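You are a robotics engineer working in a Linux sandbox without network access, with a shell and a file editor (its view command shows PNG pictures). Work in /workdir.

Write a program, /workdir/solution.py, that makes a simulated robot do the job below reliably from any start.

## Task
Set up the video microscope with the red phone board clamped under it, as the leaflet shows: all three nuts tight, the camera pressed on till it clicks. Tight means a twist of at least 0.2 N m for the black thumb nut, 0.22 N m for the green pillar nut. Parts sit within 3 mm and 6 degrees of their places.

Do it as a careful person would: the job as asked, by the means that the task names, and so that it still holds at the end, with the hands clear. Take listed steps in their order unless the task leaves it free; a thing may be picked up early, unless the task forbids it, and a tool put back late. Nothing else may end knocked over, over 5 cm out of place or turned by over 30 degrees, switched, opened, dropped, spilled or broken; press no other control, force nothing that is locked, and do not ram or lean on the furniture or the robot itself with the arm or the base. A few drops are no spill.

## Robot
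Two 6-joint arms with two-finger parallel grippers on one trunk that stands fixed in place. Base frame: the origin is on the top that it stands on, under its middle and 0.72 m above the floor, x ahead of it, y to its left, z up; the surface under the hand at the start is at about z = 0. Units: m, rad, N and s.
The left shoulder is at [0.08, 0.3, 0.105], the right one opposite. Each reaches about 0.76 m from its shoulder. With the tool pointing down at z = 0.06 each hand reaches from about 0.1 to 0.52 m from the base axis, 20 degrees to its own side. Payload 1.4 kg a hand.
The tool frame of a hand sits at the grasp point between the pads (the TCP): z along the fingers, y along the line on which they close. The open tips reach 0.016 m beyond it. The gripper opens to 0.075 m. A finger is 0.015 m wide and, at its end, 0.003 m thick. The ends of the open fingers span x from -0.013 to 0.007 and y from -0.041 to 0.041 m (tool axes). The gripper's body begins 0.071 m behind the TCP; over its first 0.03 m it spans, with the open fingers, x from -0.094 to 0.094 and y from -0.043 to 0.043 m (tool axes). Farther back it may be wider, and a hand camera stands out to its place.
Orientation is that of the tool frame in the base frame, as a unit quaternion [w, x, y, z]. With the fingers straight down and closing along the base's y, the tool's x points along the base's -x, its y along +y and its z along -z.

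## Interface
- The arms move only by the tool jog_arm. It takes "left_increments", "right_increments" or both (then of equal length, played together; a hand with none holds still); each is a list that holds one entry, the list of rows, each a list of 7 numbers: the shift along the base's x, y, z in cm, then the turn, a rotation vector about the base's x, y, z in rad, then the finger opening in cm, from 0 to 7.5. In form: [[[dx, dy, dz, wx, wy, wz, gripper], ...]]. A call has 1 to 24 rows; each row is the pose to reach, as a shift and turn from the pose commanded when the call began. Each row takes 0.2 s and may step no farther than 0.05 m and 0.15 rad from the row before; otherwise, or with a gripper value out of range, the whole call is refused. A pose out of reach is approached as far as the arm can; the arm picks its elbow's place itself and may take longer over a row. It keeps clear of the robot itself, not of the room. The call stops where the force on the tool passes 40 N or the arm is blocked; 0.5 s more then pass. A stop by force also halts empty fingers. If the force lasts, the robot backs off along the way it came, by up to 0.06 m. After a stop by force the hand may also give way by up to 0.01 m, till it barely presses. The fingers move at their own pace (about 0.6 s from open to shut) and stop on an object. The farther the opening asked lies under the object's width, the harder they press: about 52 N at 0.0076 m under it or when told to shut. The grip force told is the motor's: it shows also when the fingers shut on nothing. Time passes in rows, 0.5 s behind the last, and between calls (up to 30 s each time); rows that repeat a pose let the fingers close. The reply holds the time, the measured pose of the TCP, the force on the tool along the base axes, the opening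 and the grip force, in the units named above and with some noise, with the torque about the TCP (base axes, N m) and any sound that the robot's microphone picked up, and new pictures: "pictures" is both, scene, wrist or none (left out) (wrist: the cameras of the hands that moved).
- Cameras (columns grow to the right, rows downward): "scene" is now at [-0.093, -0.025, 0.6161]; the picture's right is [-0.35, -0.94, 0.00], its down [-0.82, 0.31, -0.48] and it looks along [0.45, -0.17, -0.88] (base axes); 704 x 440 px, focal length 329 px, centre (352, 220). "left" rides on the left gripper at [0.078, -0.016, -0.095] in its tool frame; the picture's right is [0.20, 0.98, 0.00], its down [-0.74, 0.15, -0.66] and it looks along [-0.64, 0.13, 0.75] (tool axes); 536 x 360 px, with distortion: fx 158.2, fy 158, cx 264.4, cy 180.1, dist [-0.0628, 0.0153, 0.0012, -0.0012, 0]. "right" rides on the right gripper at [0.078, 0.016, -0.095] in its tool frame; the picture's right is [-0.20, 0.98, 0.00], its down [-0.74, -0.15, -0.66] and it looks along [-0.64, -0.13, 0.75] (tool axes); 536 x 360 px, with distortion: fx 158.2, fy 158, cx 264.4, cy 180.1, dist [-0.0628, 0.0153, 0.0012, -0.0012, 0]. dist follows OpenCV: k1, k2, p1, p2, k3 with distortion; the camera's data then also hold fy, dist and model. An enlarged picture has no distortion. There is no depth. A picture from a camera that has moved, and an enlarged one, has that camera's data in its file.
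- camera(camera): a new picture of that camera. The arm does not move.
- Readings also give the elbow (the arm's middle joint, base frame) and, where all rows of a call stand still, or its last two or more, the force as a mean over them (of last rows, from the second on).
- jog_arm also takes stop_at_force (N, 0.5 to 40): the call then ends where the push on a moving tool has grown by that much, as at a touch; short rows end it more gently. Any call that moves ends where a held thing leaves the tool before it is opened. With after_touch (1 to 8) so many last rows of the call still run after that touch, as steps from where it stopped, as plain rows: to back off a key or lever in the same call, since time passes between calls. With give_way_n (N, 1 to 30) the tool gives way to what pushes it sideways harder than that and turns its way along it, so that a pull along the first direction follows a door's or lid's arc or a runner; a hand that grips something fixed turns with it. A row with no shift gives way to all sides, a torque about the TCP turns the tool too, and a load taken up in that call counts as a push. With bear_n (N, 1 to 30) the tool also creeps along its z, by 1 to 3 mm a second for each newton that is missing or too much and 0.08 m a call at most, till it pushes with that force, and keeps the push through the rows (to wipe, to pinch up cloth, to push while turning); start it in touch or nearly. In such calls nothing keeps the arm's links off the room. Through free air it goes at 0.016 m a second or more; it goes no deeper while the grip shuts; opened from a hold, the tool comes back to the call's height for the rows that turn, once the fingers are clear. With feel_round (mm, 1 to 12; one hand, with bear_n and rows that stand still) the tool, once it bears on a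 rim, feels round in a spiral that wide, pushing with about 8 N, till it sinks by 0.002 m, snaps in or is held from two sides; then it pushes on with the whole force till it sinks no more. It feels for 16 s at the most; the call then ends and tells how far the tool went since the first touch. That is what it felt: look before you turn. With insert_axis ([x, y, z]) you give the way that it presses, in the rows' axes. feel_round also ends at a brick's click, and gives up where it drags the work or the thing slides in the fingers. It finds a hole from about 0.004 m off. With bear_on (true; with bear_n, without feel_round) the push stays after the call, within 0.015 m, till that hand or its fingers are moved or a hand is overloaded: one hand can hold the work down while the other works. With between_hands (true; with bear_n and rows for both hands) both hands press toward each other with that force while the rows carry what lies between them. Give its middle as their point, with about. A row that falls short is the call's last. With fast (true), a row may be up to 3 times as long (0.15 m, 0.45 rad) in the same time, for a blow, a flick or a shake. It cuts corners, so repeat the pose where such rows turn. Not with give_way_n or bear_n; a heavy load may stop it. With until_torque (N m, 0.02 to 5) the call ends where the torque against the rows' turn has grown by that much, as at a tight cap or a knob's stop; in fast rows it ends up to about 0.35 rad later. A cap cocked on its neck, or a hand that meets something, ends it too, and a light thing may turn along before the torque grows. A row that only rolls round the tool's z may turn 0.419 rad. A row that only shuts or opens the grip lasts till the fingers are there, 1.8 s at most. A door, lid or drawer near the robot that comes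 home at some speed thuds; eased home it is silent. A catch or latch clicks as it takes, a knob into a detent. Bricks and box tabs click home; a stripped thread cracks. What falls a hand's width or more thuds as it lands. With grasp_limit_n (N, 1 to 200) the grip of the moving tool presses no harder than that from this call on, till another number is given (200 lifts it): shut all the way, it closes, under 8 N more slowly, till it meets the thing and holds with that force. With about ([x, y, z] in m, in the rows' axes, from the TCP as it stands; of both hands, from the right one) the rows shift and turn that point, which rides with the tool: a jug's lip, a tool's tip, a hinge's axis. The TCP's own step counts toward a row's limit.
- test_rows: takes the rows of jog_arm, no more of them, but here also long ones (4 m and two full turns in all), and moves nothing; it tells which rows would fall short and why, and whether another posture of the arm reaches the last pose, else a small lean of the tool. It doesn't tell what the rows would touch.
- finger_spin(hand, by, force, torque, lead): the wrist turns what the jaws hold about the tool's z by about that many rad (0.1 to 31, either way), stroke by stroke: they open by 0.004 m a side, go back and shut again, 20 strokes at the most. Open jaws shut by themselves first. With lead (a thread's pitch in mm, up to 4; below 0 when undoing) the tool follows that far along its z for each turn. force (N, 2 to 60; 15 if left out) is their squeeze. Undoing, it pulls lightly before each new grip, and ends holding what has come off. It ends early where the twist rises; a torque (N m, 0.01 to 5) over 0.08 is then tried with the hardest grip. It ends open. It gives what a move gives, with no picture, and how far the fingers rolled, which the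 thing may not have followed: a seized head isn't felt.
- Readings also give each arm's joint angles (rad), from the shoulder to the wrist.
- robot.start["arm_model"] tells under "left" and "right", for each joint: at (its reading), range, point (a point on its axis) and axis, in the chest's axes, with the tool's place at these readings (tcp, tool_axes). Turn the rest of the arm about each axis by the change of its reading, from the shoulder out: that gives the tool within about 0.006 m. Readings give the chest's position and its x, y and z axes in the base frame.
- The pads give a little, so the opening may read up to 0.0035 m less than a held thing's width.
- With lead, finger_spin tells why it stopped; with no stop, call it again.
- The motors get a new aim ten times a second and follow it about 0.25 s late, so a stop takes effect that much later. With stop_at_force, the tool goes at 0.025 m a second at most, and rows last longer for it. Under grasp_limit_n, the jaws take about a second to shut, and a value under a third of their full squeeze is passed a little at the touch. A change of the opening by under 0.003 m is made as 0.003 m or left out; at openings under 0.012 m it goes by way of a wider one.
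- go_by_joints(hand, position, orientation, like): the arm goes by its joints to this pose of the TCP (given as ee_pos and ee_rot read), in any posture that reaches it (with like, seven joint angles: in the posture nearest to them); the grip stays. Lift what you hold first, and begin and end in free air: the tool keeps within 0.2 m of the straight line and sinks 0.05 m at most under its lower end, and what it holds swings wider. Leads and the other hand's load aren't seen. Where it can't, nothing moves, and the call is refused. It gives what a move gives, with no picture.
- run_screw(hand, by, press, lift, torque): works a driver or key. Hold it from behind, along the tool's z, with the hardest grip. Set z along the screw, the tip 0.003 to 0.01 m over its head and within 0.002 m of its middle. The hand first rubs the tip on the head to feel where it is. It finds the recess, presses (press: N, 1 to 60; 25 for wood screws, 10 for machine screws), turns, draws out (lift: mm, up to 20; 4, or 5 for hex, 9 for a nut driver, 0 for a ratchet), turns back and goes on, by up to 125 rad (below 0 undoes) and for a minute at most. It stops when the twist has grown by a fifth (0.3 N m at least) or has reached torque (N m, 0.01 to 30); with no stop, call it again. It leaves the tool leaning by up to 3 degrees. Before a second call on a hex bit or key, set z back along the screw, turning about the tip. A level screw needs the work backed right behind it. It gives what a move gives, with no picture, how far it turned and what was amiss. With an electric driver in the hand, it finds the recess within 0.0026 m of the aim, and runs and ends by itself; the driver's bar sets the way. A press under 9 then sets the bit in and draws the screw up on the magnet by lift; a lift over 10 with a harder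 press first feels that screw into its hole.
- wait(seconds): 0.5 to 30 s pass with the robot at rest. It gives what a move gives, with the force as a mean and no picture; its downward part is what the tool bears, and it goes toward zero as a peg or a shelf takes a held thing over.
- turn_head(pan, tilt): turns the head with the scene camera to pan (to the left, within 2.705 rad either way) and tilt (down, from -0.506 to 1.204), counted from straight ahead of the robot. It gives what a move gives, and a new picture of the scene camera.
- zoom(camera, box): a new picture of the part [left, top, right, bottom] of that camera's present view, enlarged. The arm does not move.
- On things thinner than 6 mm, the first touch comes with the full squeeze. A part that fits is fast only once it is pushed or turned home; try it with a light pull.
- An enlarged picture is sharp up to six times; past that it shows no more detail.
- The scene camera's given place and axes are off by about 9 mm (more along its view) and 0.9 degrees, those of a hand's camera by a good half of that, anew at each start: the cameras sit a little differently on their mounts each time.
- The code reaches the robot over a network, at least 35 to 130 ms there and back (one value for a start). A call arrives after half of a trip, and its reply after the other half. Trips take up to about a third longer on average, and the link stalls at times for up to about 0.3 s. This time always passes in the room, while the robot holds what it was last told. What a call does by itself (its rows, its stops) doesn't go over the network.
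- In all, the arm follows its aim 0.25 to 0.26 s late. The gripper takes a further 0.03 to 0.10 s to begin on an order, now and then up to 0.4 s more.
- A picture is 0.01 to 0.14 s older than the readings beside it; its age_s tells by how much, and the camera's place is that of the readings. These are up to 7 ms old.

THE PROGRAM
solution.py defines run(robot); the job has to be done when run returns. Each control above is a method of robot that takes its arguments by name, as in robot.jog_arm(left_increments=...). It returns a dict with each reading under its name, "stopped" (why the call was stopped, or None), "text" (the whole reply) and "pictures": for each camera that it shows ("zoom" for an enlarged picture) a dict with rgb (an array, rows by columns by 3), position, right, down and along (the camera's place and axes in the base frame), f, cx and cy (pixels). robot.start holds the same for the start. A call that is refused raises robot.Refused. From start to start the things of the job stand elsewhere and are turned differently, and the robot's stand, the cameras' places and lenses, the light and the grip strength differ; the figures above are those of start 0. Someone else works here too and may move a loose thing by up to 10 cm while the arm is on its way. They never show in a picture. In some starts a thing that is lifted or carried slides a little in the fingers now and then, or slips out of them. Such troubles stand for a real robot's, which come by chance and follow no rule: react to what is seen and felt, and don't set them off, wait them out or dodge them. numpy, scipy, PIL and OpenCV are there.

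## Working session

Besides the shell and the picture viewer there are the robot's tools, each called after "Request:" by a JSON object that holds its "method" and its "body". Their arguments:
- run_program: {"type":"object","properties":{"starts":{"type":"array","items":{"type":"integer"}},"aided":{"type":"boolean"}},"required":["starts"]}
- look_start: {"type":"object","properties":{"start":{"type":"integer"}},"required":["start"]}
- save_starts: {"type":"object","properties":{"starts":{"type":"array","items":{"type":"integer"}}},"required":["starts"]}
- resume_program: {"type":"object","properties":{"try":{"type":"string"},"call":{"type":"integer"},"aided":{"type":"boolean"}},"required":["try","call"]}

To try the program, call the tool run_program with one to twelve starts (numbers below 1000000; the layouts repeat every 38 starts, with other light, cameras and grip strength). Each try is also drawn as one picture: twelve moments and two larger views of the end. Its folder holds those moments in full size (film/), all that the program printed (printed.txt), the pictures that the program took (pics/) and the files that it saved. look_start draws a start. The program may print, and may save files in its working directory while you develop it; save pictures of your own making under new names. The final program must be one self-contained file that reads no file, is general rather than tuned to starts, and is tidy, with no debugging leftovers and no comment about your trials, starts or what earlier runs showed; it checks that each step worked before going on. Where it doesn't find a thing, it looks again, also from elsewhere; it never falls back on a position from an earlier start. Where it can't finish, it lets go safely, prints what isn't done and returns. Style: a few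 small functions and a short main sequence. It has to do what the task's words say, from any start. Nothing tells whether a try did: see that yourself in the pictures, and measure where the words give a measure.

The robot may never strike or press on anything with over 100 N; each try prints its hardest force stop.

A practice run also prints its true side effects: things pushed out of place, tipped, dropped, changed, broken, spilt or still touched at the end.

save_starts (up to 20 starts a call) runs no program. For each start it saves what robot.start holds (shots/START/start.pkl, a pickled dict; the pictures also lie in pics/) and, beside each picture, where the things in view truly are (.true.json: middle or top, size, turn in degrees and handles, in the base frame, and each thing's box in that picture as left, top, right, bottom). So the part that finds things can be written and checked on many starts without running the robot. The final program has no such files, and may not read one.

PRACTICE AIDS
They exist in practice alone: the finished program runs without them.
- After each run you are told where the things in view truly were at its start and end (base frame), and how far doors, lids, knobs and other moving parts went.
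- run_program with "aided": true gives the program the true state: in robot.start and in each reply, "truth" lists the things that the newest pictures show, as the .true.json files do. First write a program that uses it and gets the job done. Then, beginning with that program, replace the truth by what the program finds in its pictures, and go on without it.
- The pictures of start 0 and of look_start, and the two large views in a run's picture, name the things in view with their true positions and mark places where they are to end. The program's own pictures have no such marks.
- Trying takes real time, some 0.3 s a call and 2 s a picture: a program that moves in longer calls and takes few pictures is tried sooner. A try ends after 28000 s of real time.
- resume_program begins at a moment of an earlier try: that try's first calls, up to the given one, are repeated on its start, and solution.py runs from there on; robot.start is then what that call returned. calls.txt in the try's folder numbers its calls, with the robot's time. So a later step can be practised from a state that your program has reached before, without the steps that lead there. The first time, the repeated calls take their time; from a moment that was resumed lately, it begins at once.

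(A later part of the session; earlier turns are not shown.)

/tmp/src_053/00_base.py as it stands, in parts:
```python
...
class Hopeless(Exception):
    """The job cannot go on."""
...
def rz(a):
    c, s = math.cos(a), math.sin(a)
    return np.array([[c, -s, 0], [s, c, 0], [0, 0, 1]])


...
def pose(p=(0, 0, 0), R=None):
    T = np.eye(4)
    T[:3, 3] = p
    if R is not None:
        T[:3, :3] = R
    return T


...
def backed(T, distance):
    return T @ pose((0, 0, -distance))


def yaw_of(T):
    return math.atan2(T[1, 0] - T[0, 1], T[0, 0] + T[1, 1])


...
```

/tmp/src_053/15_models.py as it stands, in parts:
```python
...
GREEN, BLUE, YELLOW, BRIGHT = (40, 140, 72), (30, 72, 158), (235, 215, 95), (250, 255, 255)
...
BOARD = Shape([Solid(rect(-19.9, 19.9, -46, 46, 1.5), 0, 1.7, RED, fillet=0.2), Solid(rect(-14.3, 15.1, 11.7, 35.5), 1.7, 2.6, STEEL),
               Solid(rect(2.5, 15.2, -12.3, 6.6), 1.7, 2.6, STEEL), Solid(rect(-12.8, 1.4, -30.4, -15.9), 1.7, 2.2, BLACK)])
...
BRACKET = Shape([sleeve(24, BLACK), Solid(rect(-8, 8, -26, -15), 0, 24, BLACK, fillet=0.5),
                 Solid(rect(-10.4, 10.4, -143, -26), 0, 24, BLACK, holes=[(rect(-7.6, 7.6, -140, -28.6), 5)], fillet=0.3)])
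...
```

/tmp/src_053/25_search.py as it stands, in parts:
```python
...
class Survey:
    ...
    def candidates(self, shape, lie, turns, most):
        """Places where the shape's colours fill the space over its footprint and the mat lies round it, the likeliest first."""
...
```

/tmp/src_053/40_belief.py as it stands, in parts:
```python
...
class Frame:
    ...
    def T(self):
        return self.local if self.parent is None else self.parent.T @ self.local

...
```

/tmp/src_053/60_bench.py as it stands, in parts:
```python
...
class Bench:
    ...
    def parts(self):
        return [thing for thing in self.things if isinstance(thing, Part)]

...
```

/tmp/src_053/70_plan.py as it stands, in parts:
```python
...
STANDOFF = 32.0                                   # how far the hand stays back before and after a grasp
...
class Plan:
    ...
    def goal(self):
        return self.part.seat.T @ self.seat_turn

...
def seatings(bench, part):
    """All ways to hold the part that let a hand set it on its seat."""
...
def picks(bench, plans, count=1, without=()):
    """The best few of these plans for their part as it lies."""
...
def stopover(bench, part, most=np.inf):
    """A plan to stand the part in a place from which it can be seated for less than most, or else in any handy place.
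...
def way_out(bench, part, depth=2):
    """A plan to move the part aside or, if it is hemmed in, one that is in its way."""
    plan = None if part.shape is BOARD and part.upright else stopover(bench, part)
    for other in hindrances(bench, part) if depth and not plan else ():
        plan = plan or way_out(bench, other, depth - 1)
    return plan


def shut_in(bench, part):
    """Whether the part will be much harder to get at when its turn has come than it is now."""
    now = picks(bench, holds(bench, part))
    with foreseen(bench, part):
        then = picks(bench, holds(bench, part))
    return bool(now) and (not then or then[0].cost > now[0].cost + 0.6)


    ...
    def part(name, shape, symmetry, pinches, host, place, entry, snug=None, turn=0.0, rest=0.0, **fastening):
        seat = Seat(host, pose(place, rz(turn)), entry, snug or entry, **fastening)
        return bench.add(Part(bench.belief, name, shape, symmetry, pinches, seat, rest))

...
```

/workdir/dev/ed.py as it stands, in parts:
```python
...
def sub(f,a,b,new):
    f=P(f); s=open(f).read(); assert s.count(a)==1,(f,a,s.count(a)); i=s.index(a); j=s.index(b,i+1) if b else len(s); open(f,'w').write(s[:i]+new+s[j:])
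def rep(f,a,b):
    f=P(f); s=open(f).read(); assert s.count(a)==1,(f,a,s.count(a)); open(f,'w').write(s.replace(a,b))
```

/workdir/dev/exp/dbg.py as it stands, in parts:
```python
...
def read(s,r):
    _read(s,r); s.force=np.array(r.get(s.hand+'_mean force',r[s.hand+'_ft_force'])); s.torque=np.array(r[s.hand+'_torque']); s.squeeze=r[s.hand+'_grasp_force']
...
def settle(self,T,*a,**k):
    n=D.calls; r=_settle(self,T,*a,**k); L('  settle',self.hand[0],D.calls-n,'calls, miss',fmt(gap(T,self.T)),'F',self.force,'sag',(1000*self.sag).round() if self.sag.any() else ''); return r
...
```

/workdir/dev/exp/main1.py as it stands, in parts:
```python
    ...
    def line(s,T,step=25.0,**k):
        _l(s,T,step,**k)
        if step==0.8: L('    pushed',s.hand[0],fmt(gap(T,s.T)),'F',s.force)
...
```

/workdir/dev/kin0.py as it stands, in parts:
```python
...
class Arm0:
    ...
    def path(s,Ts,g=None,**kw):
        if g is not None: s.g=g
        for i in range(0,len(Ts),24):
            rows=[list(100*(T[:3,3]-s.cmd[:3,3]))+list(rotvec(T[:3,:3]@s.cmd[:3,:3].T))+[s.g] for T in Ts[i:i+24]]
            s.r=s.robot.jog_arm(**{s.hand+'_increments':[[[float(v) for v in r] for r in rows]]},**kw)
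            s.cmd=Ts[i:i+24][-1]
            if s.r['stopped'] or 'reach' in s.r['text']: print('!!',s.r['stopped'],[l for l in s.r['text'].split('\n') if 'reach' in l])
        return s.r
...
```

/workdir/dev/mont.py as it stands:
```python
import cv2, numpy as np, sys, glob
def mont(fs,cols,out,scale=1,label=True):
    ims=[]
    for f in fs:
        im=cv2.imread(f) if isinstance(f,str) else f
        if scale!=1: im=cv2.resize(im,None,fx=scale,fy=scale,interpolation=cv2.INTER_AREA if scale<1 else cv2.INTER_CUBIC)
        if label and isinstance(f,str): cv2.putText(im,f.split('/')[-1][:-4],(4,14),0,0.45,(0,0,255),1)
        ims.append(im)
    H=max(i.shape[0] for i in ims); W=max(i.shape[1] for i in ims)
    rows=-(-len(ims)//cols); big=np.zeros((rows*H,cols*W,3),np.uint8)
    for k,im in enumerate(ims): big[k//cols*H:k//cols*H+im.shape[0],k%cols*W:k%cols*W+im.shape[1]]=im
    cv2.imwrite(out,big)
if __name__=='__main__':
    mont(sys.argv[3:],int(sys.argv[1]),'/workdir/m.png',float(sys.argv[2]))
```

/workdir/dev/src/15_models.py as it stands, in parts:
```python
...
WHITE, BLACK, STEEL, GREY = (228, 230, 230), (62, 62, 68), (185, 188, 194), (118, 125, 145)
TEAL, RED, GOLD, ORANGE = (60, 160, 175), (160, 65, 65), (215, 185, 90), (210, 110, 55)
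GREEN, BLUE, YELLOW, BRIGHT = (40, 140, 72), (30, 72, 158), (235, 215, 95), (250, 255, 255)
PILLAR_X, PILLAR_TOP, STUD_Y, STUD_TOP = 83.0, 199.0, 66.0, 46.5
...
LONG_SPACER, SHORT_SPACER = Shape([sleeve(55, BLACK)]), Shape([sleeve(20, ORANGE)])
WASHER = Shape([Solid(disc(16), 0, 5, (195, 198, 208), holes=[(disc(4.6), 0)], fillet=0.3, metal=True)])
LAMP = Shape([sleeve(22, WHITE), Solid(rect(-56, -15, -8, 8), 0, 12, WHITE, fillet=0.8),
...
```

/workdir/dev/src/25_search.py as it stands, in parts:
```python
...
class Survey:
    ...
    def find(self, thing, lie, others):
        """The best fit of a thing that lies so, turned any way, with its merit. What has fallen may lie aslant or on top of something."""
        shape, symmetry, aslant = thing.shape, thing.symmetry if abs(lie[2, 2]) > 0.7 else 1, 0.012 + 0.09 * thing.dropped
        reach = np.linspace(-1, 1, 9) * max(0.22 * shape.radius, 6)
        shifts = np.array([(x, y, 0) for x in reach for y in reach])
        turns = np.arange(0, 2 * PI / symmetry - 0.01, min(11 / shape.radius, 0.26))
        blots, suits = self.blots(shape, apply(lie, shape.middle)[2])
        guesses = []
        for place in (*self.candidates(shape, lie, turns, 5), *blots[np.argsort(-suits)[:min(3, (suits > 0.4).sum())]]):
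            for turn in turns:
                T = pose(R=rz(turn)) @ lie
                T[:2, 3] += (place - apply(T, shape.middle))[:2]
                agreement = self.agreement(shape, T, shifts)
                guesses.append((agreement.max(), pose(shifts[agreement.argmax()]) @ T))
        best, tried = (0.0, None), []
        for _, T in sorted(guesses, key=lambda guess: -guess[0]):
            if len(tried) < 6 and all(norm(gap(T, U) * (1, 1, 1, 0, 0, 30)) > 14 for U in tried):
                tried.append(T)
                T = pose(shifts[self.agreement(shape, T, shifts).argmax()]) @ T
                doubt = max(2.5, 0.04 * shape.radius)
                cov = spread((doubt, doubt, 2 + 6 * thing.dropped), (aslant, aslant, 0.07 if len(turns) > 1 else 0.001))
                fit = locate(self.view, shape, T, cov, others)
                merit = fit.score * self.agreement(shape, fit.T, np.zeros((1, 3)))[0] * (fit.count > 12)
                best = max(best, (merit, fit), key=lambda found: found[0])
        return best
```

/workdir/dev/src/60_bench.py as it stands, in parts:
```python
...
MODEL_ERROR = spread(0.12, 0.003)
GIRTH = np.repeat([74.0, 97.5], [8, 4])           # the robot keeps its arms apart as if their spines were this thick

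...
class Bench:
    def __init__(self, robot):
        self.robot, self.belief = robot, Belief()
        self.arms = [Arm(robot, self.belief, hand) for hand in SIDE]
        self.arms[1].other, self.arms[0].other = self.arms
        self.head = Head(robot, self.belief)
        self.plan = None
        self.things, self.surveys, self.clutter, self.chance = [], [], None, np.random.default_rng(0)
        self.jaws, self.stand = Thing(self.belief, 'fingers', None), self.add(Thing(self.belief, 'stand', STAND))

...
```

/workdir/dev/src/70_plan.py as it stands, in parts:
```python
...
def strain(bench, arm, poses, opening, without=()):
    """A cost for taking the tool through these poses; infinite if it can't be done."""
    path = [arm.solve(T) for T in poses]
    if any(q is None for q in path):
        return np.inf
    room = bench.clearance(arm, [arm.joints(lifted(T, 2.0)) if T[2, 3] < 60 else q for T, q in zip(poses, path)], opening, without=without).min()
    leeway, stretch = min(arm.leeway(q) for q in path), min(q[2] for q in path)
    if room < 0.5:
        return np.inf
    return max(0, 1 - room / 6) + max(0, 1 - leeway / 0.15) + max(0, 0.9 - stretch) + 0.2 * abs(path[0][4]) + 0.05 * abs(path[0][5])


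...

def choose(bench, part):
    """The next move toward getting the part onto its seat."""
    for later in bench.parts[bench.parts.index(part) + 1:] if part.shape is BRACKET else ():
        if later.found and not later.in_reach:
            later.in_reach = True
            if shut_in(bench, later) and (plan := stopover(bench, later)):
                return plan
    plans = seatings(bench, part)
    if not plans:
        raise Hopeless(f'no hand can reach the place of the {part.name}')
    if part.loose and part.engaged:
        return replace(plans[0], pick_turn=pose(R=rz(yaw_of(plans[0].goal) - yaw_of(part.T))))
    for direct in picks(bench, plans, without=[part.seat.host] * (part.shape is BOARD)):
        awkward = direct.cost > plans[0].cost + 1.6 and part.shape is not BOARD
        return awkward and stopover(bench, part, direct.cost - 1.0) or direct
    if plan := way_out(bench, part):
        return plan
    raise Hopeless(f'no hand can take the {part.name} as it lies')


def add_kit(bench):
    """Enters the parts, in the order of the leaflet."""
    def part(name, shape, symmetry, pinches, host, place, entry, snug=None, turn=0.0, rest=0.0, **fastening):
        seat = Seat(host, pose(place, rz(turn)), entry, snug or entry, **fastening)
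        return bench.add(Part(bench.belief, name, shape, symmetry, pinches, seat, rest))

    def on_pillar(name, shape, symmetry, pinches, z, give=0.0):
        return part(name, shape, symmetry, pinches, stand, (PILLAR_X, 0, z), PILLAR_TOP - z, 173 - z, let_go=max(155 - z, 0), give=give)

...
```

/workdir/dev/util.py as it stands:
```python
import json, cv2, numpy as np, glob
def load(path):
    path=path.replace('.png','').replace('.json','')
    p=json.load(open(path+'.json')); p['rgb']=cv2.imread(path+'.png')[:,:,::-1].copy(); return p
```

```bash
cd /workdir; cat dev/src/85_skills*
```

```text
# ---------------------------------------------------------------- picking and placing

STAND_DECK = 22.9                                 # just over the blocks of the clamps
NUDGED, FALLEN = spread((12, 12, 0.3), (0.003, 0.003, 0.2)), spread((8, 8, 4), (0.1, 0.1, 0.2))


def in_hand(part, slide, across=0.4):
    """The doubt about a held part that may have slid that far between the fingers, mostly downward."""
    carry, down = lever(part.local[:3, 3]), np.r_[part.parent.T[2, :3] * (slide, 0, slide), 0, 0, 0]
    return carry @ (spread((across * slide, 0.1, across * slide), (0.004, 0.025 * slide, 0.004)) + np.outer(down, down)) @ carry.T


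def over(part, goal, height):
    """The tool's pose that holds the part that high over its goal."""
    T = lifted(goal, height)
    return part.parent.eased(T @ inv(part.local), T[:3, 3]) if height > part.seat.snug + 4 else T @ inv(part.local)


def look_at_held(bench, part):
    """Looks how the part hangs in the fingers."""
    bench.look(part.parent.camera, [part], {part: in_hand(part, 8.0, 0.6)})


def take_hold(plan):
    """Shuts the fingers on the part. That centres it between them, and squares it up unless it jams on its edges."""
    part, arm = plan.part, plan.arm
    arm.grip(0, max(plan.pinch.squeeze, 80 * abs(plan.skew)))
    excess = arm.width + 1.5 - plan.pinch.width
    if not -3.5 < excess < 3.5 + 22 * abs(plan.skew):
        part.dropped = True
        part.loosen(NUDGED)
        raise Trouble(f'the fingers did not shut on the {part.name}')
    x, _, z, _, pitch, _ = gap(pose(), inv(part.T @ plan.approach) @ arm.T)
    part.put(arm, arm.T @ inv((plan.approach if excess > 5 else plan.grasp) @ pose((x, 0, z), ry(pitch))), spread(0, 0))
    part.loosen(in_hand(part, 0.5, 1.2 + 15 * abs(plan.skew)) + spread(0, 0.1 * abs(plan.skew)))
    arm.held, arm.held_width, arm.clicked = part, arm.width, False


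def likeliest_lie(view, part, others):
    """The evidence, pose and lie that suit a close view of a fallen part best. Each way up is fitted roughly, and again where the best one lies."""
    believed = part.lie(part.T)
    best = 0, part.T, believed
    for doubt in (FALLEN, FALLEN / 9):
        _, seen, was = best
        for lie in part.lies():
            T = seen if (lie == was).all() else levelled(seen, was) @ inv(was) @ lie
            T = pose((apply(seen, part.shape.middle) - apply(T, part.shape.middle)) * (1, 1, 0)) @ T
            T = locate(view, part.shape, T, doubt, others).T
            merit = evidence(view, part.shape, T, others) * (1.12 if (lie == believed).all() else 1)
            best = max(best, (merit, T, lie), key=lambda find: find[0])
    return best


def tell_lie(bench, arm, part):
    """Looks from close by which way up a part lies that has fallen; some of its sides are much alike from afar."""
    view = arm.camera.zoom(part.corners, 16)
    merit, T, lie = likeliest_lie(view, part, bench.scene(part) + arm.bodies(arm.q)[:1])
    if merit > 15 and (lie != part.lie(part.T)).any():
        part.put(None, *repose(bench, part, T, lie, view.T[:3, 3]))


def examine(bench, part):
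    """Takes the nearer hand to where it can tell how a fallen part lies."""
    arm = min(bench.arms, key=lambda arm: norm(arm.foot[:3, 3] - part.middle))
    choices = outlooks(bench, arm, part.middle)
    for q in islice((q for q in choices if in_sight(arm, q, part.corners, bench.scene(part) + arm.bodies(q)[:1]).mean() > 0.9), 1):
        bench.travel(arm, q, WIDE_OPEN)
        tell_lie(bench, arm, part)
        bench.look(arm.camera, [part], {part: FALLEN, arm: SWAY})


def make_sure(bench, plan, margin=12):
    """Looks from the hand, or else from the head, whether the part still lies where the plan has it."""
    part, arm = plan.part, plan.arm
    part.loosen(spread((1, 1, 0), (0, 0, 0.02)))
    slack, round_it = {part: FALLEN if part.dropped else NUDGED}, np.concatenate([part.corners + margin * rz(k * PI / 2)[0] for k in range(4)])
    if hidden(bench, plan, arm.q, part.T):
        bench.look(bench.head, [part], slack, round_it)
    else:
        if part.dropped and margin:
            tell_lie(bench, arm, part)
        part.found = bool(bench.look(arm.camera, [part], {**slack, arm: SWAY}, round_it))
    if not part.found or norm(gap(part.origin @ plan.grasp, part.T @ plan.grasp) * (1, 1, 1, 12, 12, 0)) > 12:
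        bench.plan = None if part.found else plan
        raise Trouble(f'the {part.name} is not where it was')


def fetch(bench, plan):
    """Goes to the part, makes sure of it from close by, if need be over what is in the way, and takes hold of it."""
    part, arm = plan.part, plan.arm
    part.local = part.local @ plan.pick_turn
    part.origin = part.T
    before = backed(part.T @ plan.approach, STANDOFF)
    higher = (arm.solve(lifted(before, rise)) for rise in range(20, 140, 20) if hidden(bench, plan, arm.joints(before), part.T))
    for q in islice((q for q in higher if q is not None and not hidden(bench, plan, q, part.T) and bench.clearance(arm, [q], plan.opening)[0] > 5), 1):
        bench.travel(arm, q, plan.opening)
        make_sure(bench, plan)
    bench.travel(arm, arm.joints(before), plan.opening)
    for distance in (14, 0, 0):
        make_sure(bench, plan, distance)
        miss = arm.settle(backed(part.T @ plan.approach, distance), np.array([1.5, 1.5, 0.8]) + distance)
        if miss > 5 + distance:
            arm.line(backed(arm.T, STANDOFF - distance), 8.0)
            part.found = False
            raise Trouble(f'something is in the way at the {part.name}')
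        if miss < 2.2 and not distance:
            break
    part.origin = part.T
    take_hold(plan)


def lift(bench, plan):
    """Raises the held part clear of the table, or of its guide, and looks how it hangs."""
    part, arm = plan.part, plan.arm
    rise = part.seat.entry + 14 - part.miss[2] if part.near_seat else STANDOFF + part.origin[2, 3] - part.T[2, 3]
    while rise > 0 and arm.solve(arm.raised(arm.aimed, rise)) is None:
        rise -= 2
    arm.line(arm.raised(arm.aimed, max(rise, 0)), 8.0)
    part.loosen(in_hand(part, 0.6))
    look_at_held(bench, part)
    bench.look(bench.head, [part], {arm: SWAY})


def attend(bench, plan):
    """Takes the idle hand to where its camera sees the held part and its seat from another side than the working one."""
    part, arm, idle = plan.part, plan.arm, plan.arm.other
    spot, work = part.seat.T[:3, 3] + UP * part.seat.entry, [plan.goal @ pose(R=rz(-k * plan.sweep / 3)) @ plan.grasp for k in range(4)]
    beside = [arm.q, *(arm.joints(backed(lifted(T, plan.drop), back)) for T in work[:4 if plan.sweep else 1] for back in (0, STANDOFF))]
    side = unit((arm.camera.T[:3, 3] - spot)[:2])
    points = np.r_[apply(lifted(plan.goal, part.seat.entry + 6), part.shape.sketch), apply(plan.goal, part.shape.sketch)]
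    bodies = bench.scene(part) + arm.bodies(arm.q)

    def cost(way):
        return abs(norm(way) - 240) / 200 + 2 * abs(unit(way)[2] - 0.5) + abs(unit(way[:2]) @ side) / 2

    choices = outlooks(bench, idle, spot, cost, [q for q in beside if q is not None])
    shown = [in_sight(idle, q, points, bodies + idle.bodies(q)[:1]).mean() - k / 200 for k, q in enumerate(choices)]
    try:
        if choices:
            bench.swing(idle, choices[np.argmax(shown)])
    except Trouble:
        bench.park(idle)


def see_stand(bench, arm):
    """Makes sure of the stand, which slides easily, from the idle hand and the head, or else from the working hand."""
    stand = bench.stand
    stand.loosen(spread((0.1, 0.1, 0), (0, 0, 0.001)))
    seen = bench.look(arm.other.camera, [stand], {stand: NUDGED / 4, arm.other: SWAY}) + bench.look(bench.head, [stand], {stand: NUDGED / 4})
    if not (seen or bench.look(arm.camera, [stand], {stand: NUDGED / 4})):
        find_again(bench, stand)
        raise Trouble('the stand has shifted')


def watch(bench, plan):
    """Looks at the held part and what it is to go on, from both hands and from the head."""
    part, arm, stand = plan.part, plan.arm, bench.stand
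    see_stand(bench, arm)
    spot = part.seat.T[:3, 3] + UP * part.seat.entry
    marks = [t for t in bench.things if t is stand or t.seated and t.shape.distance(apply(inv(t.T), spot[None]))[0] < 45]
    near = np.r_[part.corners, spot + np.array([(x, y, -min(spot[2] - 10, 45)) for x in (-20, 20) for y in (-20, 20)])]
    part.loosen(in_hand(part, 0.5))
    look_at_held(bench, part)
    bench.look_round(arm, [*marks, part], {arm: SWAY}, near)


def allow_for_slide(bench, plan):
    """Makes sure that the hand has room at the seat with the part as it now hangs."""
    actual = replace(plan, grasp=inv(plan.part.local))
    if norm(gap(plan.grasp, actual.grasp) * (1, 1, 1, 50, 50, 50)) > 6:
        cost, plan.drop = seat_cost(bench, actual, plan.goal)
        if cost == np.inf:
            raise Trouble(f'the {plan.part.name} has slid too far in the fingers')


def carry(bench, plan):
    """Brings the held part close over its seat."""
    part, arm, entry = plan.part, plan.arm, plan.part.seat.entry
    allow_for_slide(bench, plan)
    stops = [arm.joints(over(part, plan.goal, entry + rise)) for rise in (26, 20, 14, 8)]
    stops = [q for q in stops if q is not None and arm.nimble(q)]
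    if not stops:
        raise Trouble(f'the {part.name} cannot be held over its place')
    bench.travel(arm, stops[0])
    part.seat.allow_for_play()
    attend(bench, plan)
    watch(bench, plan)
    allow_for_slide(bench, plan)
    arm.settle(over(part, plan.goal, entry + 6), 1.5)
    watch(bench, plan)


def wiggle(bench, plan, T, size, depth, hopping=False):
    """Rubs the held part round about the tool pose T, pressing lightly so that it drops into its guide, and lets it sink."""
    arm, axis, path = plan.arm, pose(apply(T, plan.part.local[:3, 3])), []
    way, twist = bench.chance.uniform(0, 2 * PI), (0.015 if size > 2 else 0.04) * (plan.part.symmetry < ROUND)
    for k in range(18):
        reach = size * math.sin(1.26 * k) * (not hopping)
        shift = pose(reach * rz(way + 0.29 * k)[:, 0] - 1.5 * UP, rz(twist * math.sin(0.9 * k)))
        hop = hopping * size / 400 * bench.chance.choice((-1, 1), 6) * bench.chance.uniform(0.6, 1.3, 6)
        path.append(arm.pushing(axis @ shift @ inv(axis) @ T, axis[:3, 3], 0.7) + hop)
    arm.send(arm.along(T, 2.5) + path + arm.along(lifted(T, -depth), 1.6, start=lifted(T, -3)))


def resting_height(plan):
    """How high over its seat the part is when the hand can take it no lower."""
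    part, seat = plan.part, plan.part.seat
    tips = apply(inv(part.local), fingers(round(plan.arm.width)).corners)[:, 2].min()
    return seat.thread or (3.0 if seat.click else max(plan.drop, -tips))


def beside_stud(plan, attempt):
    """Feels whether a nut that has gone down hangs free instead of resting on its thread."""
    part, arm = plan.part, plan.arm
    arm.line(lifted(arm.T, -part.miss[2] - 2.5), 2.0)
    free = part.miss[2] < 2.3 - attempt / 3
    arm.relax()
    if free:
        arm.loosen(SWAY)
    return free


def enter(bench, plan):
    """Gets the part into its guide. Where it catches, it is raised and tried again close by."""
    part, arm, level = plan.part, plan.arm, plan.part.seat.snug
    for attempt in range(20):
        goal = pose(0.6 * math.sqrt(attempt) * rz(2.4 * attempt)[:, 0]) @ plan.goal
        arm.glide(over(part, goal, level + 4))
        end = min(resting_height(plan), level)
        wiggle(bench, plan, over(part, goal, level), 4.0, min(7, level - end + 4), (attempt + (part.symmetry == ROUND)) % 2)
        down = part.miss[2] < max(level - 3.2, end + 1.5 + attempt / 20)
        if down and not (part.seat.twist and beside_stud(plan, attempt)):
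            return
        arm.line(lifted(arm.T, level + 6 - part.miss[2]), 4.0)
        if part.seat.twist and part.miss[2] < level - 1.5:
            return arm.relax()
        if down or attempt % 3 == 1:
            watch(bench, plan)
    raise Trouble(f'the {part.name} does not go onto its guide')


def lay(bench, plan):
    """Holds a part that is too thin to feel its pocket just over it, and shifts it till it is seen to be in line."""
    part, arm = plan.part, plan.arm
    for attempt in range(5):
        arm.settle(over(part, plan.goal, max(resting_height(plan), 1.5) + 1.0), np.array([0.4, 0.4, 0.9]))
        watch(bench, plan)
        if np.abs(part.corners - apply(plan.goal, part.shape.corners))[:, :2].max() < 0.55 + attempt / 10:
            return


def slide(bench, plan):
    """Follows the guide down. Where the part sticks, it is rocked and held more loosely."""
    part, arm, stuck = plan.part, plan.arm, 0
    while (way := part.miss[2] - resting_height(plan)) > 1.8 and stuck < 4:
        before = part.miss[2]
        arm.line(lifted(arm.T, -min(way + 3, 10)), 2.0)
        if before - part.miss[2] < min(way - 1.8, 4):
            stuck += 1
            if part.seat.let_go and part.symmetry > 1:
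                arm.grip(0, 4)
            wiggle(bench, plan, arm.T, 1.0, 4)
    if way > max(part.seat.let_go - plan.drop, 4) or norm(part.miss[:2]) > 6:
        raise Trouble(f'the {part.name} does not go down')
    plan.drop = max(part.miss[2], 0) * bool(part.seat.let_go)


def screw_down(plan):
    """Turns a nut clockwise, stroke by stroke, till three strokes running have ended against its twist."""
    part, arm, goal, tight = plan.part, plan.arm, plan.goal, 0
    shares = np.linspace(0, 1, int(plan.sweep / 0.13) + 2)
    arc = [arm.joints(lifted(goal, 0.5 - 2 * share) @ pose(R=rz(-plan.sweep * share)) @ plan.grasp) for share in shares]
    for _ in range(int(2.5 * part.seat.thread * 2 * PI / plan.sweep)):
        arm.opening = plan.pinch.width + 9
        reached = np.argmin([norm(q - arm.q) for q in arc])
        arm.send([arm.target, *joint_steps(arm.q, arc[reached], 10.0, 0.1)[1:-1], *arc[reached::-1]])
        arm.opening = 0
        try:
            arm.send([arm.target, *arc[1:]], until_torque=part.seat.twist + 0.1)
            tight = 0
        except Stopped as stop:
            tight = tight + 1 if 'torque' in str(stop) else 0
        part.put(arm, lifted(goal, part.seat.thread / 2), spread(1.0, 0.01))
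        if tight == 3:
            part.loose = False
            return
    raise Trouble(f'the {part.name} does not come tight')


def press_on(plan):
    """Pushes the part straight down, harder and harder, till it clicks."""
    part, arm = plan.part, plan.arm
    for force in range(4, 39, 2):
        T = over(part, plan.goal, part.miss[2])
        arm.send(joint_steps(arm.target, arm.pushing(T, part.middle, force), 8.0, 0.05)[1:])
        if arm.clicked:
            return
    raise Trouble(f'the {part.name} does not click')


def let_go(plan, host):
    """Opens the fingers and draws them back."""
    part, arm = plan.part, plan.arm
    arm.relax()
    arm.held = None
    part.attach(host)
    part.loose &= not (part.seat.click and arm.clicked)
    arm.grip(min(max(plan.pinch.width, arm.width) + (8 if host else 13), WIDE_OPEN))
    arm.line(backed(arm.aimed, arm.scope(arm.aimed, plan.retreat)), 8.0)


def touchdown(bench, plan):
    """The tool's pose at which the part as it now hangs meets the table at its stopover, level if that can be done."""
    part, goal = plan.part, plan.stopover @ plan.seat_turn
    level = pick_cost(bench, replace(plan, grasp=inv(part.local), skew=0), goal, [part]) < np.inf
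    tool = goal @ (inv(part.local) if level else plan.grasp)
    return lifted(tool, apply(goal, part.shape.corners)[:, 2].min() - apply(tool @ part.local, part.shape.corners)[:, 2].min())


def set_down(bench, plan):
    """Carries the held part to its stopover and leaves it there."""
    part, arm = plan.part, plan.arm
    bench.travel(arm, arm.joints(arm.raised(touchdown(bench, plan), STANDOFF)))
    look_at_held(bench, part)
    tool = touchdown(bench, plan)
    arm.settle(lifted(tool, 6), 2.5)
    arm.line(lifted(tool, -4), 2.0)
    let_go(plan, None)
    part.put(None, levelled(part.T, plan.stopover @ plan.seat_turn), spread((2, 2, 0.1), (0.001, 0.001, 0.04)))
    part.rest = part.T[2, 3] * part.upright
    if plan.lean:
        part.lose()


def vantages(bench, arm, point):
    """Leaves the hand where it is, then takes it out of the way, then to other places from which it sees the point."""
    yield
    bench.park(arm)
    yield
    for q in outlooks(bench, arm, point)[:9:4]:
        bench.travel(arm, q)
        yield


def check(bench, plan):
    """Looks whether the part sits on its seat, from elsewhere too if it does not show at once or seems to be off."""
    part, seat, arm, doubts = plan.part, plan.part.seat, plan.arm, 0
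    astray = spread((2, 2, 1 + max(plan.drop / 2, min(seat.entry, 25) / 3)), 0.05)
    seat.allow_for_play()
    for _ in vantages(bench, arm, apply(seat.T, part.shape.middle)):
        see_stand(bench, arm)
        part.put(seat.host, seat.T, spread((0.7, 0.7, 1.2), 0.02))
        part.found = part in bench.look_round(arm, [seat.host, part], {part: astray})
        doubts += part.found and not part.home
        if part.home or doubts == 2:
            break
    if not part.found:
        part.lose()
    part.loose |= bool(seat.twist) and not part.home
    part.seated = part.home and not part.loose


def pushers(bench, part, point, way):
    """Ways for fingertips to stand against that point of a seated flat part's edge, just over the blocks of the clamps.

    One finger of the open hand takes a long side; the nearly shut hand takes an end, astride the stud.
    """
    low, opening = STAND_DECK - part.seat.T[2, 3], 13 if way[1] else part.pinches[0].width + 9
    for arm, side, tilt in product(bench.arms, (1, -1), TILTS[4:]):
        pinch = Pinch(opening, low, low + 2.5)
        tool = pinch.tool(side, tilt)
        pad = apply(tool, PAD)
        reach = (pad[pad[:, 2] < pinch.high] @ way).max() if way[1] else -opening / 2
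        yield Plan(part, arm, pinch, pose(point - reach * way) @ tool, abs(tilt))


def push_edge(bench, part, point, way, distance):
    """Pushes a flat part that way, from that distance till that point of its edge is in its place."""
    def costed(plan):
        end = part.seat.T @ plan.grasp
        start = pose(-(distance + 4) * ahead) @ end
        return replace(plan, cost=plan.cost + strain(bench, plan.arm, [end, start, backed(start, STANDOFF)], plan.pinch.width, [part]))

    ahead = part.seat.T[:3, :3] @ way
    for plan in cheapest(map(costed, pushers(bench, part, point, way)))[:1]:
        arm, start = plan.arm, pose(-(distance + 4) * way) @ plan.grasp
        bench.travel(arm, arm.joints(backed(part.seat.T @ start, STANDOFF)), plan.pinch.width)
        for height in (8, 0):
            bench.look(arm.camera, [bench.stand], {arm: SWAY})
            if arm.settle(lifted(part.seat.T @ start, height), np.array([1.5, 1.5, 0.7]) + height) > 5 + height:
                arm.line(backed(arm.T, STANDOFF), 8.0)
                return arm
        for beyond in (2, 3.5, 5, 6.5):
            arm.line(part.seat.T @ pose(beyond * way) @ plan.grasp, 0.8)
            if gap(part.seat.T @ plan.grasp, arm.T)[:3] @ ahead > 0.8:
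                break
        arm.line(lifted(part.seat.T @ start, 2), 3.0)
        arm.line(backed(arm.aimed, STANDOFF), 8.0)
        return arm


def nudge(bench, plan):
    """Pushes a flat part that rides on its guides in between them, each time where its edge stands out most."""
    part, (x, y, _) = plan.part, plan.part.shape.hi
    points = np.array([(0, y, 0), (0, -y, 0), *((side * x, along, 0) for side in (1, -1) for along in (0, 22, -22))])
    ways = -np.sign(points) * np.where(points[:, :1], (1, 0, 0), (0, 1, 0))
    for _ in range(6):
        out = dots(points - apply(inv(part.seat.T) @ part.T, points), ways) - np.abs(points[:, 1] * ways[:, 0]) / 100
        if part.seated or not part.found or out.max() > 9:
            return
        k = np.argmax(out + bench.chance.normal(0, 0.25, len(out)))
        check(bench, replace(plan, arm=push_edge(bench, part, points[k], ways[k], max(out[k], 0)) or plan.arm))
```

```bash
cd /workdir; cat dev/ed.py; cat dev/go.py; cat dev/build.py; cat dev/exp/main1.py; wc -l dev/exp/dbg.py; cat /tmp/v3.py
```

```text
def P(f): return f if '/' in f else next(__import__('glob').iglob('/workdir/dev/src/'+f+'*'))
def sub(f,a,b,new):
    f=P(f); s=open(f).read(); assert s.count(a)==1,(f,a,s.count(a)); i=s.index(a); j=s.index(b,i+1) if b else len(s); open(f,'w').write(s[:i]+new+s[j:])
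def rep(f,a,b):
    f=P(f); s=open(f).read(); assert s.count(a)==1,(f,a,s.count(a)); open(f,'w').write(s.replace(a,b))
"""go.py MAIN 'python settings' [checkpoint file]"""
import sys,base64,subprocess,re
t='BLOB=None\n'
if len(sys.argv)>3: t=f"BLOB={base64.b64encode(open(sys.argv[3],'rb').read())!r}\nCALL={re.findall(r'_(\d+)\.z',sys.argv[3])[0]}\n"
open('/tmp/cfg.py','w').write(t+sys.argv[2]+'\n')
open('/tmp/main.py','w').write(open(f'/workdir/dev/exp/{sys.argv[1]}.py').read().replace('exec(MAIN1)',open('/workdir/dev/exp/main1.py').read()))
subprocess.run(['python3','/workdir/dev/build.py','/workdir/dev/exp/dbg.py','/tmp/main.py','/tmp/cfg.py'])
"""build.py [experiment.py ...]: solution.py = dev/src/*.py (+ experiment files, which may redefine run)"""
import glob, sys
text=''.join(open(f).read() for f in sorted(glob.glob('/workdir/dev/src/*.py'))).rstrip()+'\n'
for f in sys.argv[1:]: text+='\n\n'+open(f).read()
compile(text,'solution.py','exec'); open('/workdir/solution.py','w').write(text); print(len(text.split('\n')),'lines')
def off(plan):
    part=plan.part; return fmt(min((gap(g,part.T) for g in (plan.goal,part.seat.T)),key=lambda e:norm(e[3:])))
def _trace(name,method):
    f=globals()[name]
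    def g(*a,**k):
        plan=next(x for x in a if isinstance(x,Plan)); arm=plan.arm; _s=getattr(arm,method); n=D.calls
        def send(*b,**kk):
            try: _s(*b,**kk)
            finally:
                if name!='screw_down' or arm.opening==0: L(f'    {name}: off',off(plan),'aim',gap(arm.T,arm.aimed)[:3].round(1),'F',arm.force,'T',arm.torque if name!='slide' else '',f'w {arm.width:.1f}')
        setattr(arm,method,send)
        try: r=f(*a,**k); L('  ',name.upper(),D.calls-n,f'drop {plan.drop:.0f}'); return r
        finally: delattr(arm,method)
    globals()[name]=g
_trace('slide','line'); _trace('screw_down','send'); _trace('press_on','send')
_wiggle=wiggle
def wiggle(bench,plan,T,size,depth,hopping=False):
    _wiggle(bench,plan,T,size,depth,hopping); L('WIGGLE' if size==4 else 'TAMP' if size>4 else 'ROCK',key_of(plan.part),'hop' if hopping else 'ros',off(plan),f'level {plan.part.seat.snug:.1f} rest {resting_height(plan):.1f} F',plan.arm.force)
_lay=lay; OFFSET=0; D.forced=[]
def force(plan,h):
    if OFFSET and D.forced.count(plan.part.name)<(1 if plan.part.shape is BOARD else REPEAT):
        D.forced.append(plan.part.name); e=np.random.default_rng().normal(0,OFFSET,3); plan.arm.glide(over(plan.part,moved(plan.goal,np.array([e[0],e[1],0,0,0,e[2]/70])),h)); L('FORCED',e); return True
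def lay(bench,plan):
    n=D.calls; _lay(bench,plan); L('LAID',D.calls-n,off(plan)); force(plan,3)
_enter=enter; _slide=slide; REPEAT=1
def enter(bench,plan):
    D.skip=plan.part.shape is CRADLE and force(plan,5.5)
    if not D.skip: _enter(bench,plan)
def slide(bench,plan):
    if not D.skip: _slide(bench,plan)
_push=push_edge
def push_edge(bench,part,point,way,distance):
    L('PUSH',point[:2],f'{distance:.1f}'); _l=Arm.line
    def line(s,T,step=25.0,**k):
        _l(s,T,step,**k)
        if step==0.8: L('    pushed',s.hand[0],fmt(gap(T,s.T)),'F',s.force)
    Arm.line=line
    try: return _push(bench,part,point,way,distance)
    finally: Arm.line=_l
_beside=beside_stud
def beside_stud(plan,k):
    _r=plan.arm.relax
    def relax(): L('FELT',off(plan),'F',plan.arm.force); _r()
    plan.arm.relax=relax
    try: return _beside(plan,k)
    finally: del plan.arm.relax
_choose=choose
def choose(bench,part):
    t=time.process_time(); plan=_choose(bench,part); part=plan.part; L('=====',part.name,plan_str(part,plan),'' if plan.stopover is None else f'STOPOVER {plan.stopover[:2,3]}','from',part.T[:3,3].round(),f'cpu {time.process_time()-t:.0f}',f'LEAN {math.acos(min(plan.seat_turn[2,2],1)):.2f} j3 {plan.arm.offset[3]:.3f}'); return plan
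_lift=lift
def lift(bench,plan): _lift(bench,plan); L('in hand',fmt(gap(inv(plan.grasp),plan.part.local)))
_search=search
def search(bench,thing):
    L('SEARCH',thing.name); n=len(VIEWS); r=_search(bench,thing); L('FOUND' if r else 'FOUND NOT',thing.name,thing.T[:3,3].round(),f'up {thing.T[2,2]:.2f}','views',len(VIEWS)-n); return r
def truth_of(bench,part,cam):
    return [t for t in (bench.robot.camera(camera=cam).get('truth',[]) if TRUE else []) if TRUTH.get(t['name'],[0])[0]==key_of(part) and norm(1000*np.array(t['centre'])[:2]-part.middle[:2])<25]
_check=check
def check(bench,plan):
    part=plan.part; _check(bench,plan); L('RESULT',part.name,part.seated,off(plan),*[f"TRUE {(1000*np.array(t['foot_top_z'])).round()}" for t in truth_of(bench,part,plan.arm.hand)])
def print(*a):
    L('TROUBLE',*a,'in',[f.name for f in traceback.extract_tb(sys.exc_info()[2]) if f.name not in ('g','install','advance')]); D.troubles+=1
    if D.troubles>TROUBLES: raise RuntimeError('too many troubles')
DROP=[]; _send=Arm.send
def send(s,path,**k):
    p=s.held
    if p and key_of(p) in DROP and sys._getframe(1).f_code.co_name=='swing':
        DROP.remove(key_of(p)); n=min(int(np.random.default_rng().uniform(3,16)),len(path))
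        _send(s,path[:n]); L('TROUBLE forced drop',p.T[:3,3].round()); s.opening=s.width+7; _send(s,[path[n-1]]*2); s.opening=0; return _send(s,[path[n-1]]*5)
    return _send(s,path,**k)
Arm.send=send
_attend=attend
def attend(bench,plan):
    _attend(bench,plan); w=plan.arm.other.camera.T[:3,3]-plan.part.seat.T[:3,3]-UP*plan.part.seat.entry; L('attend',f'{norm(w):.0f} mm {math.degrees(math.asin(unit(w)[2])):.0f} deg')
_survey_table=survey_table
def survey_table(bench): _survey_table(bench); L('MISSING',[t.name for t in bench.things if not t.found])
D.troubles=0; TRUE=True; TROUBLES=12; TODO=range(16)
def run(robot):
    robot=Spy(robot)
    try:
        if BLOB: bench,stand,parts=restore(robot,BLOB); D.calls=CALL; D.bench=bench
        else:
            D.bench=bench=Bench(robot); add_kit(bench); parts=bench.parts; stand=bench.stand
            prepare(bench); L('STAND',stand.T[:2,3].round(),round(math.degrees(yaw_of(stand.T))))
        for k,part in enumerate(parts):
            if part.seated or k not in TODO: continue
            save(str(k),(bench,stand,parts))
            try:
                install(bench,part)
                for _ in range((REPEAT-1)*(OFFSET>0 and k==0)): part.seated=False; part.failed=[]; install(bench,part)
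            except Hopeless as t:
                L('TROUBLE',t)
                if k in (0,6,7,8,9,10) or any(a.held for a in bench.arms): raise
                L('SKIP',part.name)
        save('end',(bench,stand,parts)); finish(bench)
        L('DONE',f'cpu {time.process_time():.0f}',time.strftime('%H:%M:%S'))
    except Exception: L('FAILED',traceback.format_exc()); sys.stdout.write(traceback.format_exc()[-150:])
135 dev/exp/dbg.py
import sys; B=sys.argv[1:]; sys.argv=['x']
exec(open('/workdir/dev/t_why.py').read().replace('B=sys.argv[1:]','B0=B; B=[]'))
r=Rob(); r.start=pickle.load(open('/workdir/shots/0/start.pkl','rb'))
b,_,parts=restore(r,base64.b64encode(open(B0[0],'rb').read())); p=parts[int(B0[1])]
for a in b.arms: builtins.print(a.hand,a.offset.round(3),a.mount.T[:3,3]); a.reading=a.aim=PARKED-a.offset
why(b,p); cv2.imwrite('/workdir/m.png',cv2.resize(top(b,p,260),None,fx=2,fy=2))
builtins.print(len(holds(b,p)),[plan_str(p,x) for x in picks(b,holds(b,p),3)])
```

```bash
cd /workdir; cat dev/t_find.py; cat dev/t_fast.py; ls runs | tail -40; df -h /workdir | tail -1
```

```text
# offline survey on saved views: t_find.py runs/X ...
exec(open('/workdir/dev/lib.py').read())
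os.chdir('/tmp'); exec(open('/workdir/dev/exp/dbg.py').read()); os.chdir('/workdir'); D.pics=False
import resource
class Rob: pass
def offline(run):
    o=pickle.load(open(run+'/views.pkl','rb')); truth=sum((v['truth'] for v in o),[]); o=[v for v in o if v.get('cam','scene')=='scene'][:2]
    r=Rob(); r.start=pickle.load(open('/workdir/shots/0/start.pkl','rb')); b=Bench(r); add_kit(b); parts=b.parts; views=iter(o)
    for a,q in zip(b.arms,o[0]['q']): a.reading=a.aim=q
    def mosaic(pan,pts,*a):
        v=next(views); T=v['T']
        V=View(dict(rgb=cv2.imdecode(v['rgb'],1)[:,:,::-1].copy(),f=v['f'],cx=v['centre'][0]+.5,cy=v['centre'][1]+.5,position=T[:3,3]/1000,right=T[:3,0],down=T[:3,1],along=T[:3,2])); b.head.recall(V); return V
    b.head.mosaic=mosaic
    return b,parts,[truth_pose(t) for t in truth if t['name'] in TRUTH]
def surveys_of(b): return [Survey(b.head,b.head.mosaic(0,0),b.robot_bodies()) for _ in range(2)]
if __name__=='__main__':
  _sight=sight
  for run in sys.argv[1:]:
    b,parts,truth=offline(run); out=[]; t0=time.time(); M={}
    def sight(bench,thing,survey):
        r=_sight(bench,thing,survey); M.setdefault(thing,[]).append(r); return r
    survey_table(b); S=b.surveys
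    for p in [b.stand]+parts:
        c=[T for n,T in truth if n==key_of(p)]; flag=''; m=max(M[p],key=lambda r:r[0])
        if not p.found: flag='!MISSED'+(f'({min(norm(T[:3,3]-m[1].T[:3,3]) for T in c):.0f},sc{m[1].score:.2f})' if c and m[1] else '')
        elif c:
            T=min(c,key=lambda T:norm(T[:3,3]-p.T[:3,3])); s=2*PI/p.symmetry; e=norm(T[:3,3]-p.T[:3,3]); y=math.degrees((yaw_of(p.T)-yaw_of(T)+s/2)%s-s/2)
            if e>28 or (abs(y)>5 and p.symmetry<9): flag=f'!BAD({e:.0f},{y:.0f})'
        elif p is not b.stand: flag='?'
        if flag or m[0]<0.52 or os.environ.get('ALL'): out.append(f'{(key_of(p) or "stand")[:4]} {100*m[0]:.0f}'+flag)
    print(run[5:],f'{time.time()-t0:.0f}s',', '.join(out),flush=True)
    ims=[]
    for s in S:
        b.head.recall(s.view); im=overlay(s.view,b.scene()); im[s.robot]//=2; ims.append(cv2.resize(im,None,fx=.45,fy=.45,interpolation=cv2.INTER_AREA))
    cv2.imwrite(f'/tmp/survey_{run.split("start")[-1]}.png',np.hstack(ims)); del S,b
# fast dry runs (no routes): t_fast.py SEED JITTER N...   JITTER 0 = the layout as it is
import sys; A=sys.argv[1:]; sys.argv=['x']
exec(open('/workdir/dev/t_plan.py').read())
import builtins
def shuffle(b,rng,size):
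    for p in b.parts:
        if p.rest or not p.found: continue
        for _ in range(30):
            T=pose(p.middle*(1,1,0)+rng.normal(0,size,3)*(1,1,0),rz(rng.uniform(0,2*PI)))@pose(-p.shape.middle*(1,1,0)); P=apply(T,p.shape.points); c=apply(T,p.shape.middle)
            if c[0]>90 and min(norm(c[:2]-a.foot[:2,3]) for a in b.arms)<630 and b.clutter.distance(P).min()>15 and min(s.distance(apply(inv(U),P)).min() for s,U in b.scene(p)+[(FOOT,a.foot) for a in b.arms]+[MAST])>18:
                p.put(None,T,spread(.3,.003)); break
def teleport():
    global attend
    def swing(s,arm,q): arm.reading=arm.aim=q-arm.offset; arm.sag=np.zeros(6)
    def travel(s,arm,q,opening=None):
        s.park(arm.other); swing(s,arm,q)
        if opening: arm.grip(opening)
    Bench.swing,Bench.travel=swing,travel; attend=lambda b,p:None
def make(seed,jit,n):
    b,parts=state(n); rng=np.random.default_rng([seed,int(n)])
    for a in b.arms: a.errors[:6]=rng.normal(0,1.3,6)*JOINT_ERROR[0]; a.reading=a.aim=PARKED-a.offset
    if os.environ.get('J3'):
        for a in b.arms: a.errors[3]=float(os.environ['J3']); a.reading=a.aim=PARKED-a.offset
    if jit: shuffle(b,rng,jit)
    return b,parts
if A:
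    for n in A[2:]: state(n)
    dry(); os.environ.get('ROUTES') or teleport(); ONLY=eval(os.environ.get('ONLY','range(16)'))
    for n in A[2:]:
        b,parts=make(int(A[0]),float(A[1]),n); OUT=[]; t0=time.time(); D.rows=0
        for k,p in enumerate(parts):
            try:
                if k not in ONLY: raise Trouble('')
                if not p.found: OUT.append(key_of(p)+' unknown'); raise Trouble('')
                at=f'{p.middle[:2].round()} {math.degrees(yaw_of(p.T)):.0f}'; install(b,p)
            except (Trouble,Hopeless) as t:
                if str(t): OUT.append('!!'+str(t)+at)
                p.put(p.seat.host,p.seat.T,spread(.3,.003)); p.seated=p.found=True; [setattr(a,'held',None) for a in b.arms]
        out=[o for k,o in enumerate(OUT) if o not in OUT[max(k-2,0):k]]
        builtins.print(A[0],A[1],n,b.stand.T[:2,3].round(),f'{time.time()-t0:.0f}s {len(OUT)}:',', '.join(o for o in out if os.environ.get('ALL') or re.search(r'[!+[]|VIA| c|k-?\d|t-[3-9]|t70',o)),flush=True)
048_start5
048_start6
048_start7
049_start20
049_start21
049_start22
049_start23
049_start24
049_start25
049_start26
049_start27
049_start28
050_start22
051_start1
051_start10
051_start11
051_start23
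051_start25
051_start26
051_start4
051_start7
052_start29
052_start30
052_start31
052_start32
052_start33
052_start34
052_start35
052_start36
052_start37
053_start106
053_start112
053_start58
053_start59
053_start60
053_start62
053_start66
053_start67
053_start68
053_start74
/dev/vda        252G   20G   63G  24% /
```

```bash
cd /workdir; cat > /tmp/e1.py <<'EOF'
exec(open('/workdir/dev/ed.py').read())
rep('25',"self.candidates(shape, lie, turns, 5)","self.candidates(shape, lie, turns, 14)")
rep('85',"        if miss > 5 + distance:\n            arm.line(backed(arm.T, STANDOFF - distance), 8.0)","        if miss > 5 + distance + max(goal[2, 3] - arm.T[2, 3], 0):\n            arm.line(backed(arm.T, STANDOFF - distance), 8.0)")
rep('85',"        miss = arm.settle(backed(part.T @ plan.approach, distance), np.array([1.5, 1.5, 0.8]) + distance)\n","        goal = backed(part.T @ plan.approach, distance)\n        miss = arm.settle(goal, np.array([1.5, 1.5, 0.8]) + distance)\n")
rep('70',"    if room < 0.5:\n        return np.inf\n    return max(0, 1 - room / 6) + max(0, 1 - leeway / 0.15) + max(0, 0.9 - stretch) + 0.2 * abs(path[0][4]) + 0.05 * abs(path[0][5])",
"    if room < bench.least_room:\n        return np.inf\n    cramp = max(0, 1 - room / 6) + max(0, 1 - leeway / 0.15) + max(0, 0.9 - stretch) + 6 * max(0, 0.6 - stretch)\n    return cramp + 0.2 * abs(path[0][4]) + 0.05 * abs(path[0][5])")
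rep('60',"        self.plan = None\n","        self.plan, self.least_room = None, 0.5\n")
sub('70',"def choose(bench, part):","def add_kit",'''def next_move(bench, part):
    """A plan that gets the part onto its seat or nearer to that, or None."""
    plans = seatings(bench, part)
    if plans and part.loose and part.engaged:
        return replace(plans[0], pick_turn=pose(R=rz(yaw_of(plans[0].goal) - yaw_of(part.T))))
    for direct in picks(bench, plans, without=[part.seat.host] * (part.shape is BOARD)):
        awkward = direct.cost > plans[0].cost + 1.6 and part.shape is not BOARD
        return awkward and stopover(bench, part, direct.cost - 1.0) or direct
    return plans and way_out(bench, part)


def choose(bench, part):
    """The next move for this part, with less room to spare if need be. What the bracket would shut in is moved before it."""
    bench.least_room = LEAST_ROOMS[0]
    for later in bench.parts[bench.parts.index(part) + 1:] if part.shape is BRACKET else ():
        if later.found and not later.in_reach:
            later.in_reach = True
            if shut_in(bench, later) and (plan := stopover(bench, later)):
                return plan
    for bench.least_room in LEAST_ROOMS:
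        if plan := next_move(bench, part):
            return plan
    raise Hopeless(f'no hand can take the {part.name} to its place')


''')
rep('60',"        self.plan, self.least_room = None, 0.5\n","        self.plan, self.least_room = None, LEAST_ROOMS[0]\n")
rep('60',"GIRTH = np.repeat","LEAST_ROOMS = 0.5, -1.5, -3.5                     # round the hand at a grasp, which is reckoned with some mm to spare\nGIRTH = np.repeat")
rep('15',"(210, 110, 55)","(218, 120, 63)")
rep('15',"GREEN, BLUE, YELLOW, BRIGHT = (40, 140, 72)","GREEN, BLUE, YELLOW, BRIGHT = (60, 160, 95)")
rep('15',"(195, 198, 208)","(185, 187, 197)")
EOF
python3 /tmp/e1.py; python3 dev/build.py; cat dev/lib.py | head -20; grep -n "def restore" -A14 dev/exp/dbg.py; ls runs/*/views.pkl | wc -l
```

```text
2586 lines
import glob, pickle, json, sys, os
sys.path.insert(0,'/workdir/dev')
for _f in sorted(glob.glob('/workdir/dev/src/*.py')): exec(compile(open(_f).read(),_f,'exec'))
from mont import mont
from util import load
np.set_printoptions(precision=2,suppress=True,linewidth=170)
def overlay(view,items,others=(),up=1,gamma=1):
    im=np.clip(255*(np.clip(view.rgb,0,255)/255)**gamma,0,255).astype('u1')[:,:,::-1].copy()
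    if up!=1: im=cv2.resize(im,None,fx=up,fy=up,interpolation=cv2.INTER_CUBIC)
    for k,(shape,T) in enumerate(items):
        e=Edges(view,shape,T,[it for j,it in enumerate(items) if j!=k]+list(others))
        if len(e.local)==0: continue
        px,off,w=e.peaks(T,5); good=(w*np.exp(-0.5*(off/1.3)**2)).max(1)>0.3
        for u,g in zip(px,good):
            u=(u+0.5)*up-0.5
            cv2.circle(im,(int(round(u[0])),int(round(u[1]))),0 if up==1 else 1,(0,255,0) if g else (0,0,255),-1)
    return im
def shift_search(view,shape,T,others=(),rng=40):
    e=Edges(view,shape,T,others,most=150); px,_=e.jacobian(T)
    g=np.arange(-rng,rng+1,2.0); S=np.stack(np.meshgrid(g,g),-1).reshape(-1,2)
83:def restore(robot,blob):
84-    import io
85-    cache={}
86-    class U(pickle.Unpickler):
87-        def persistent_load(s,i):
88-            if i=='robot': return robot
89-            if isinstance(i,str): return SHAPES[i]
90-            if i[0]=='none': return None
91-            if i[0]=='class': return globals()[i[1]]
92-            if i[0]=='lens': return dict(i[1],rgb=np.zeros(i[1]['rgb'],'u1'))
93-            c=Clutter.__new__(Clutter); c.set_heights(i[1].astype(int)); return c
94-    bench,stand,parts=U(io.BytesIO(zlib.decompress(base64.b64decode(blob)))).load()
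95-    class B:
96-        belief=Belief(); things=[]
97-        def add(s,t): s.things.append(t); return t
114
```

```bash
cd /workdir; export OMP_NUM_THREADS=1; sed -i 's/    bench,stand,parts=U(io.BytesIO(zlib.decompress(base64.b64decode(blob)))).load()/&\n    bench.least_room=0.5/' dev/exp/dbg.py
(python3 dev/t_find.py runs/053_start74 runs/053_start112 runs/053_start106 runs/053_start58 runs/053_start59 runs/053_start60 runs/053_start62 runs/053_start66 runs/053_start67 runs/053_start68 > /tmp/f1.txt 2>&1 &
python3 dev/t_find.py runs/052_start* runs/049_start23 > /tmp/f2.txt 2>&1 ; wait); cat /tmp/f1.txt /tmp/f2.txt
```

```text
Still running in the background as job /tmp/bash_jobs.1000/43c9c95810f9 (pid 10906).
```

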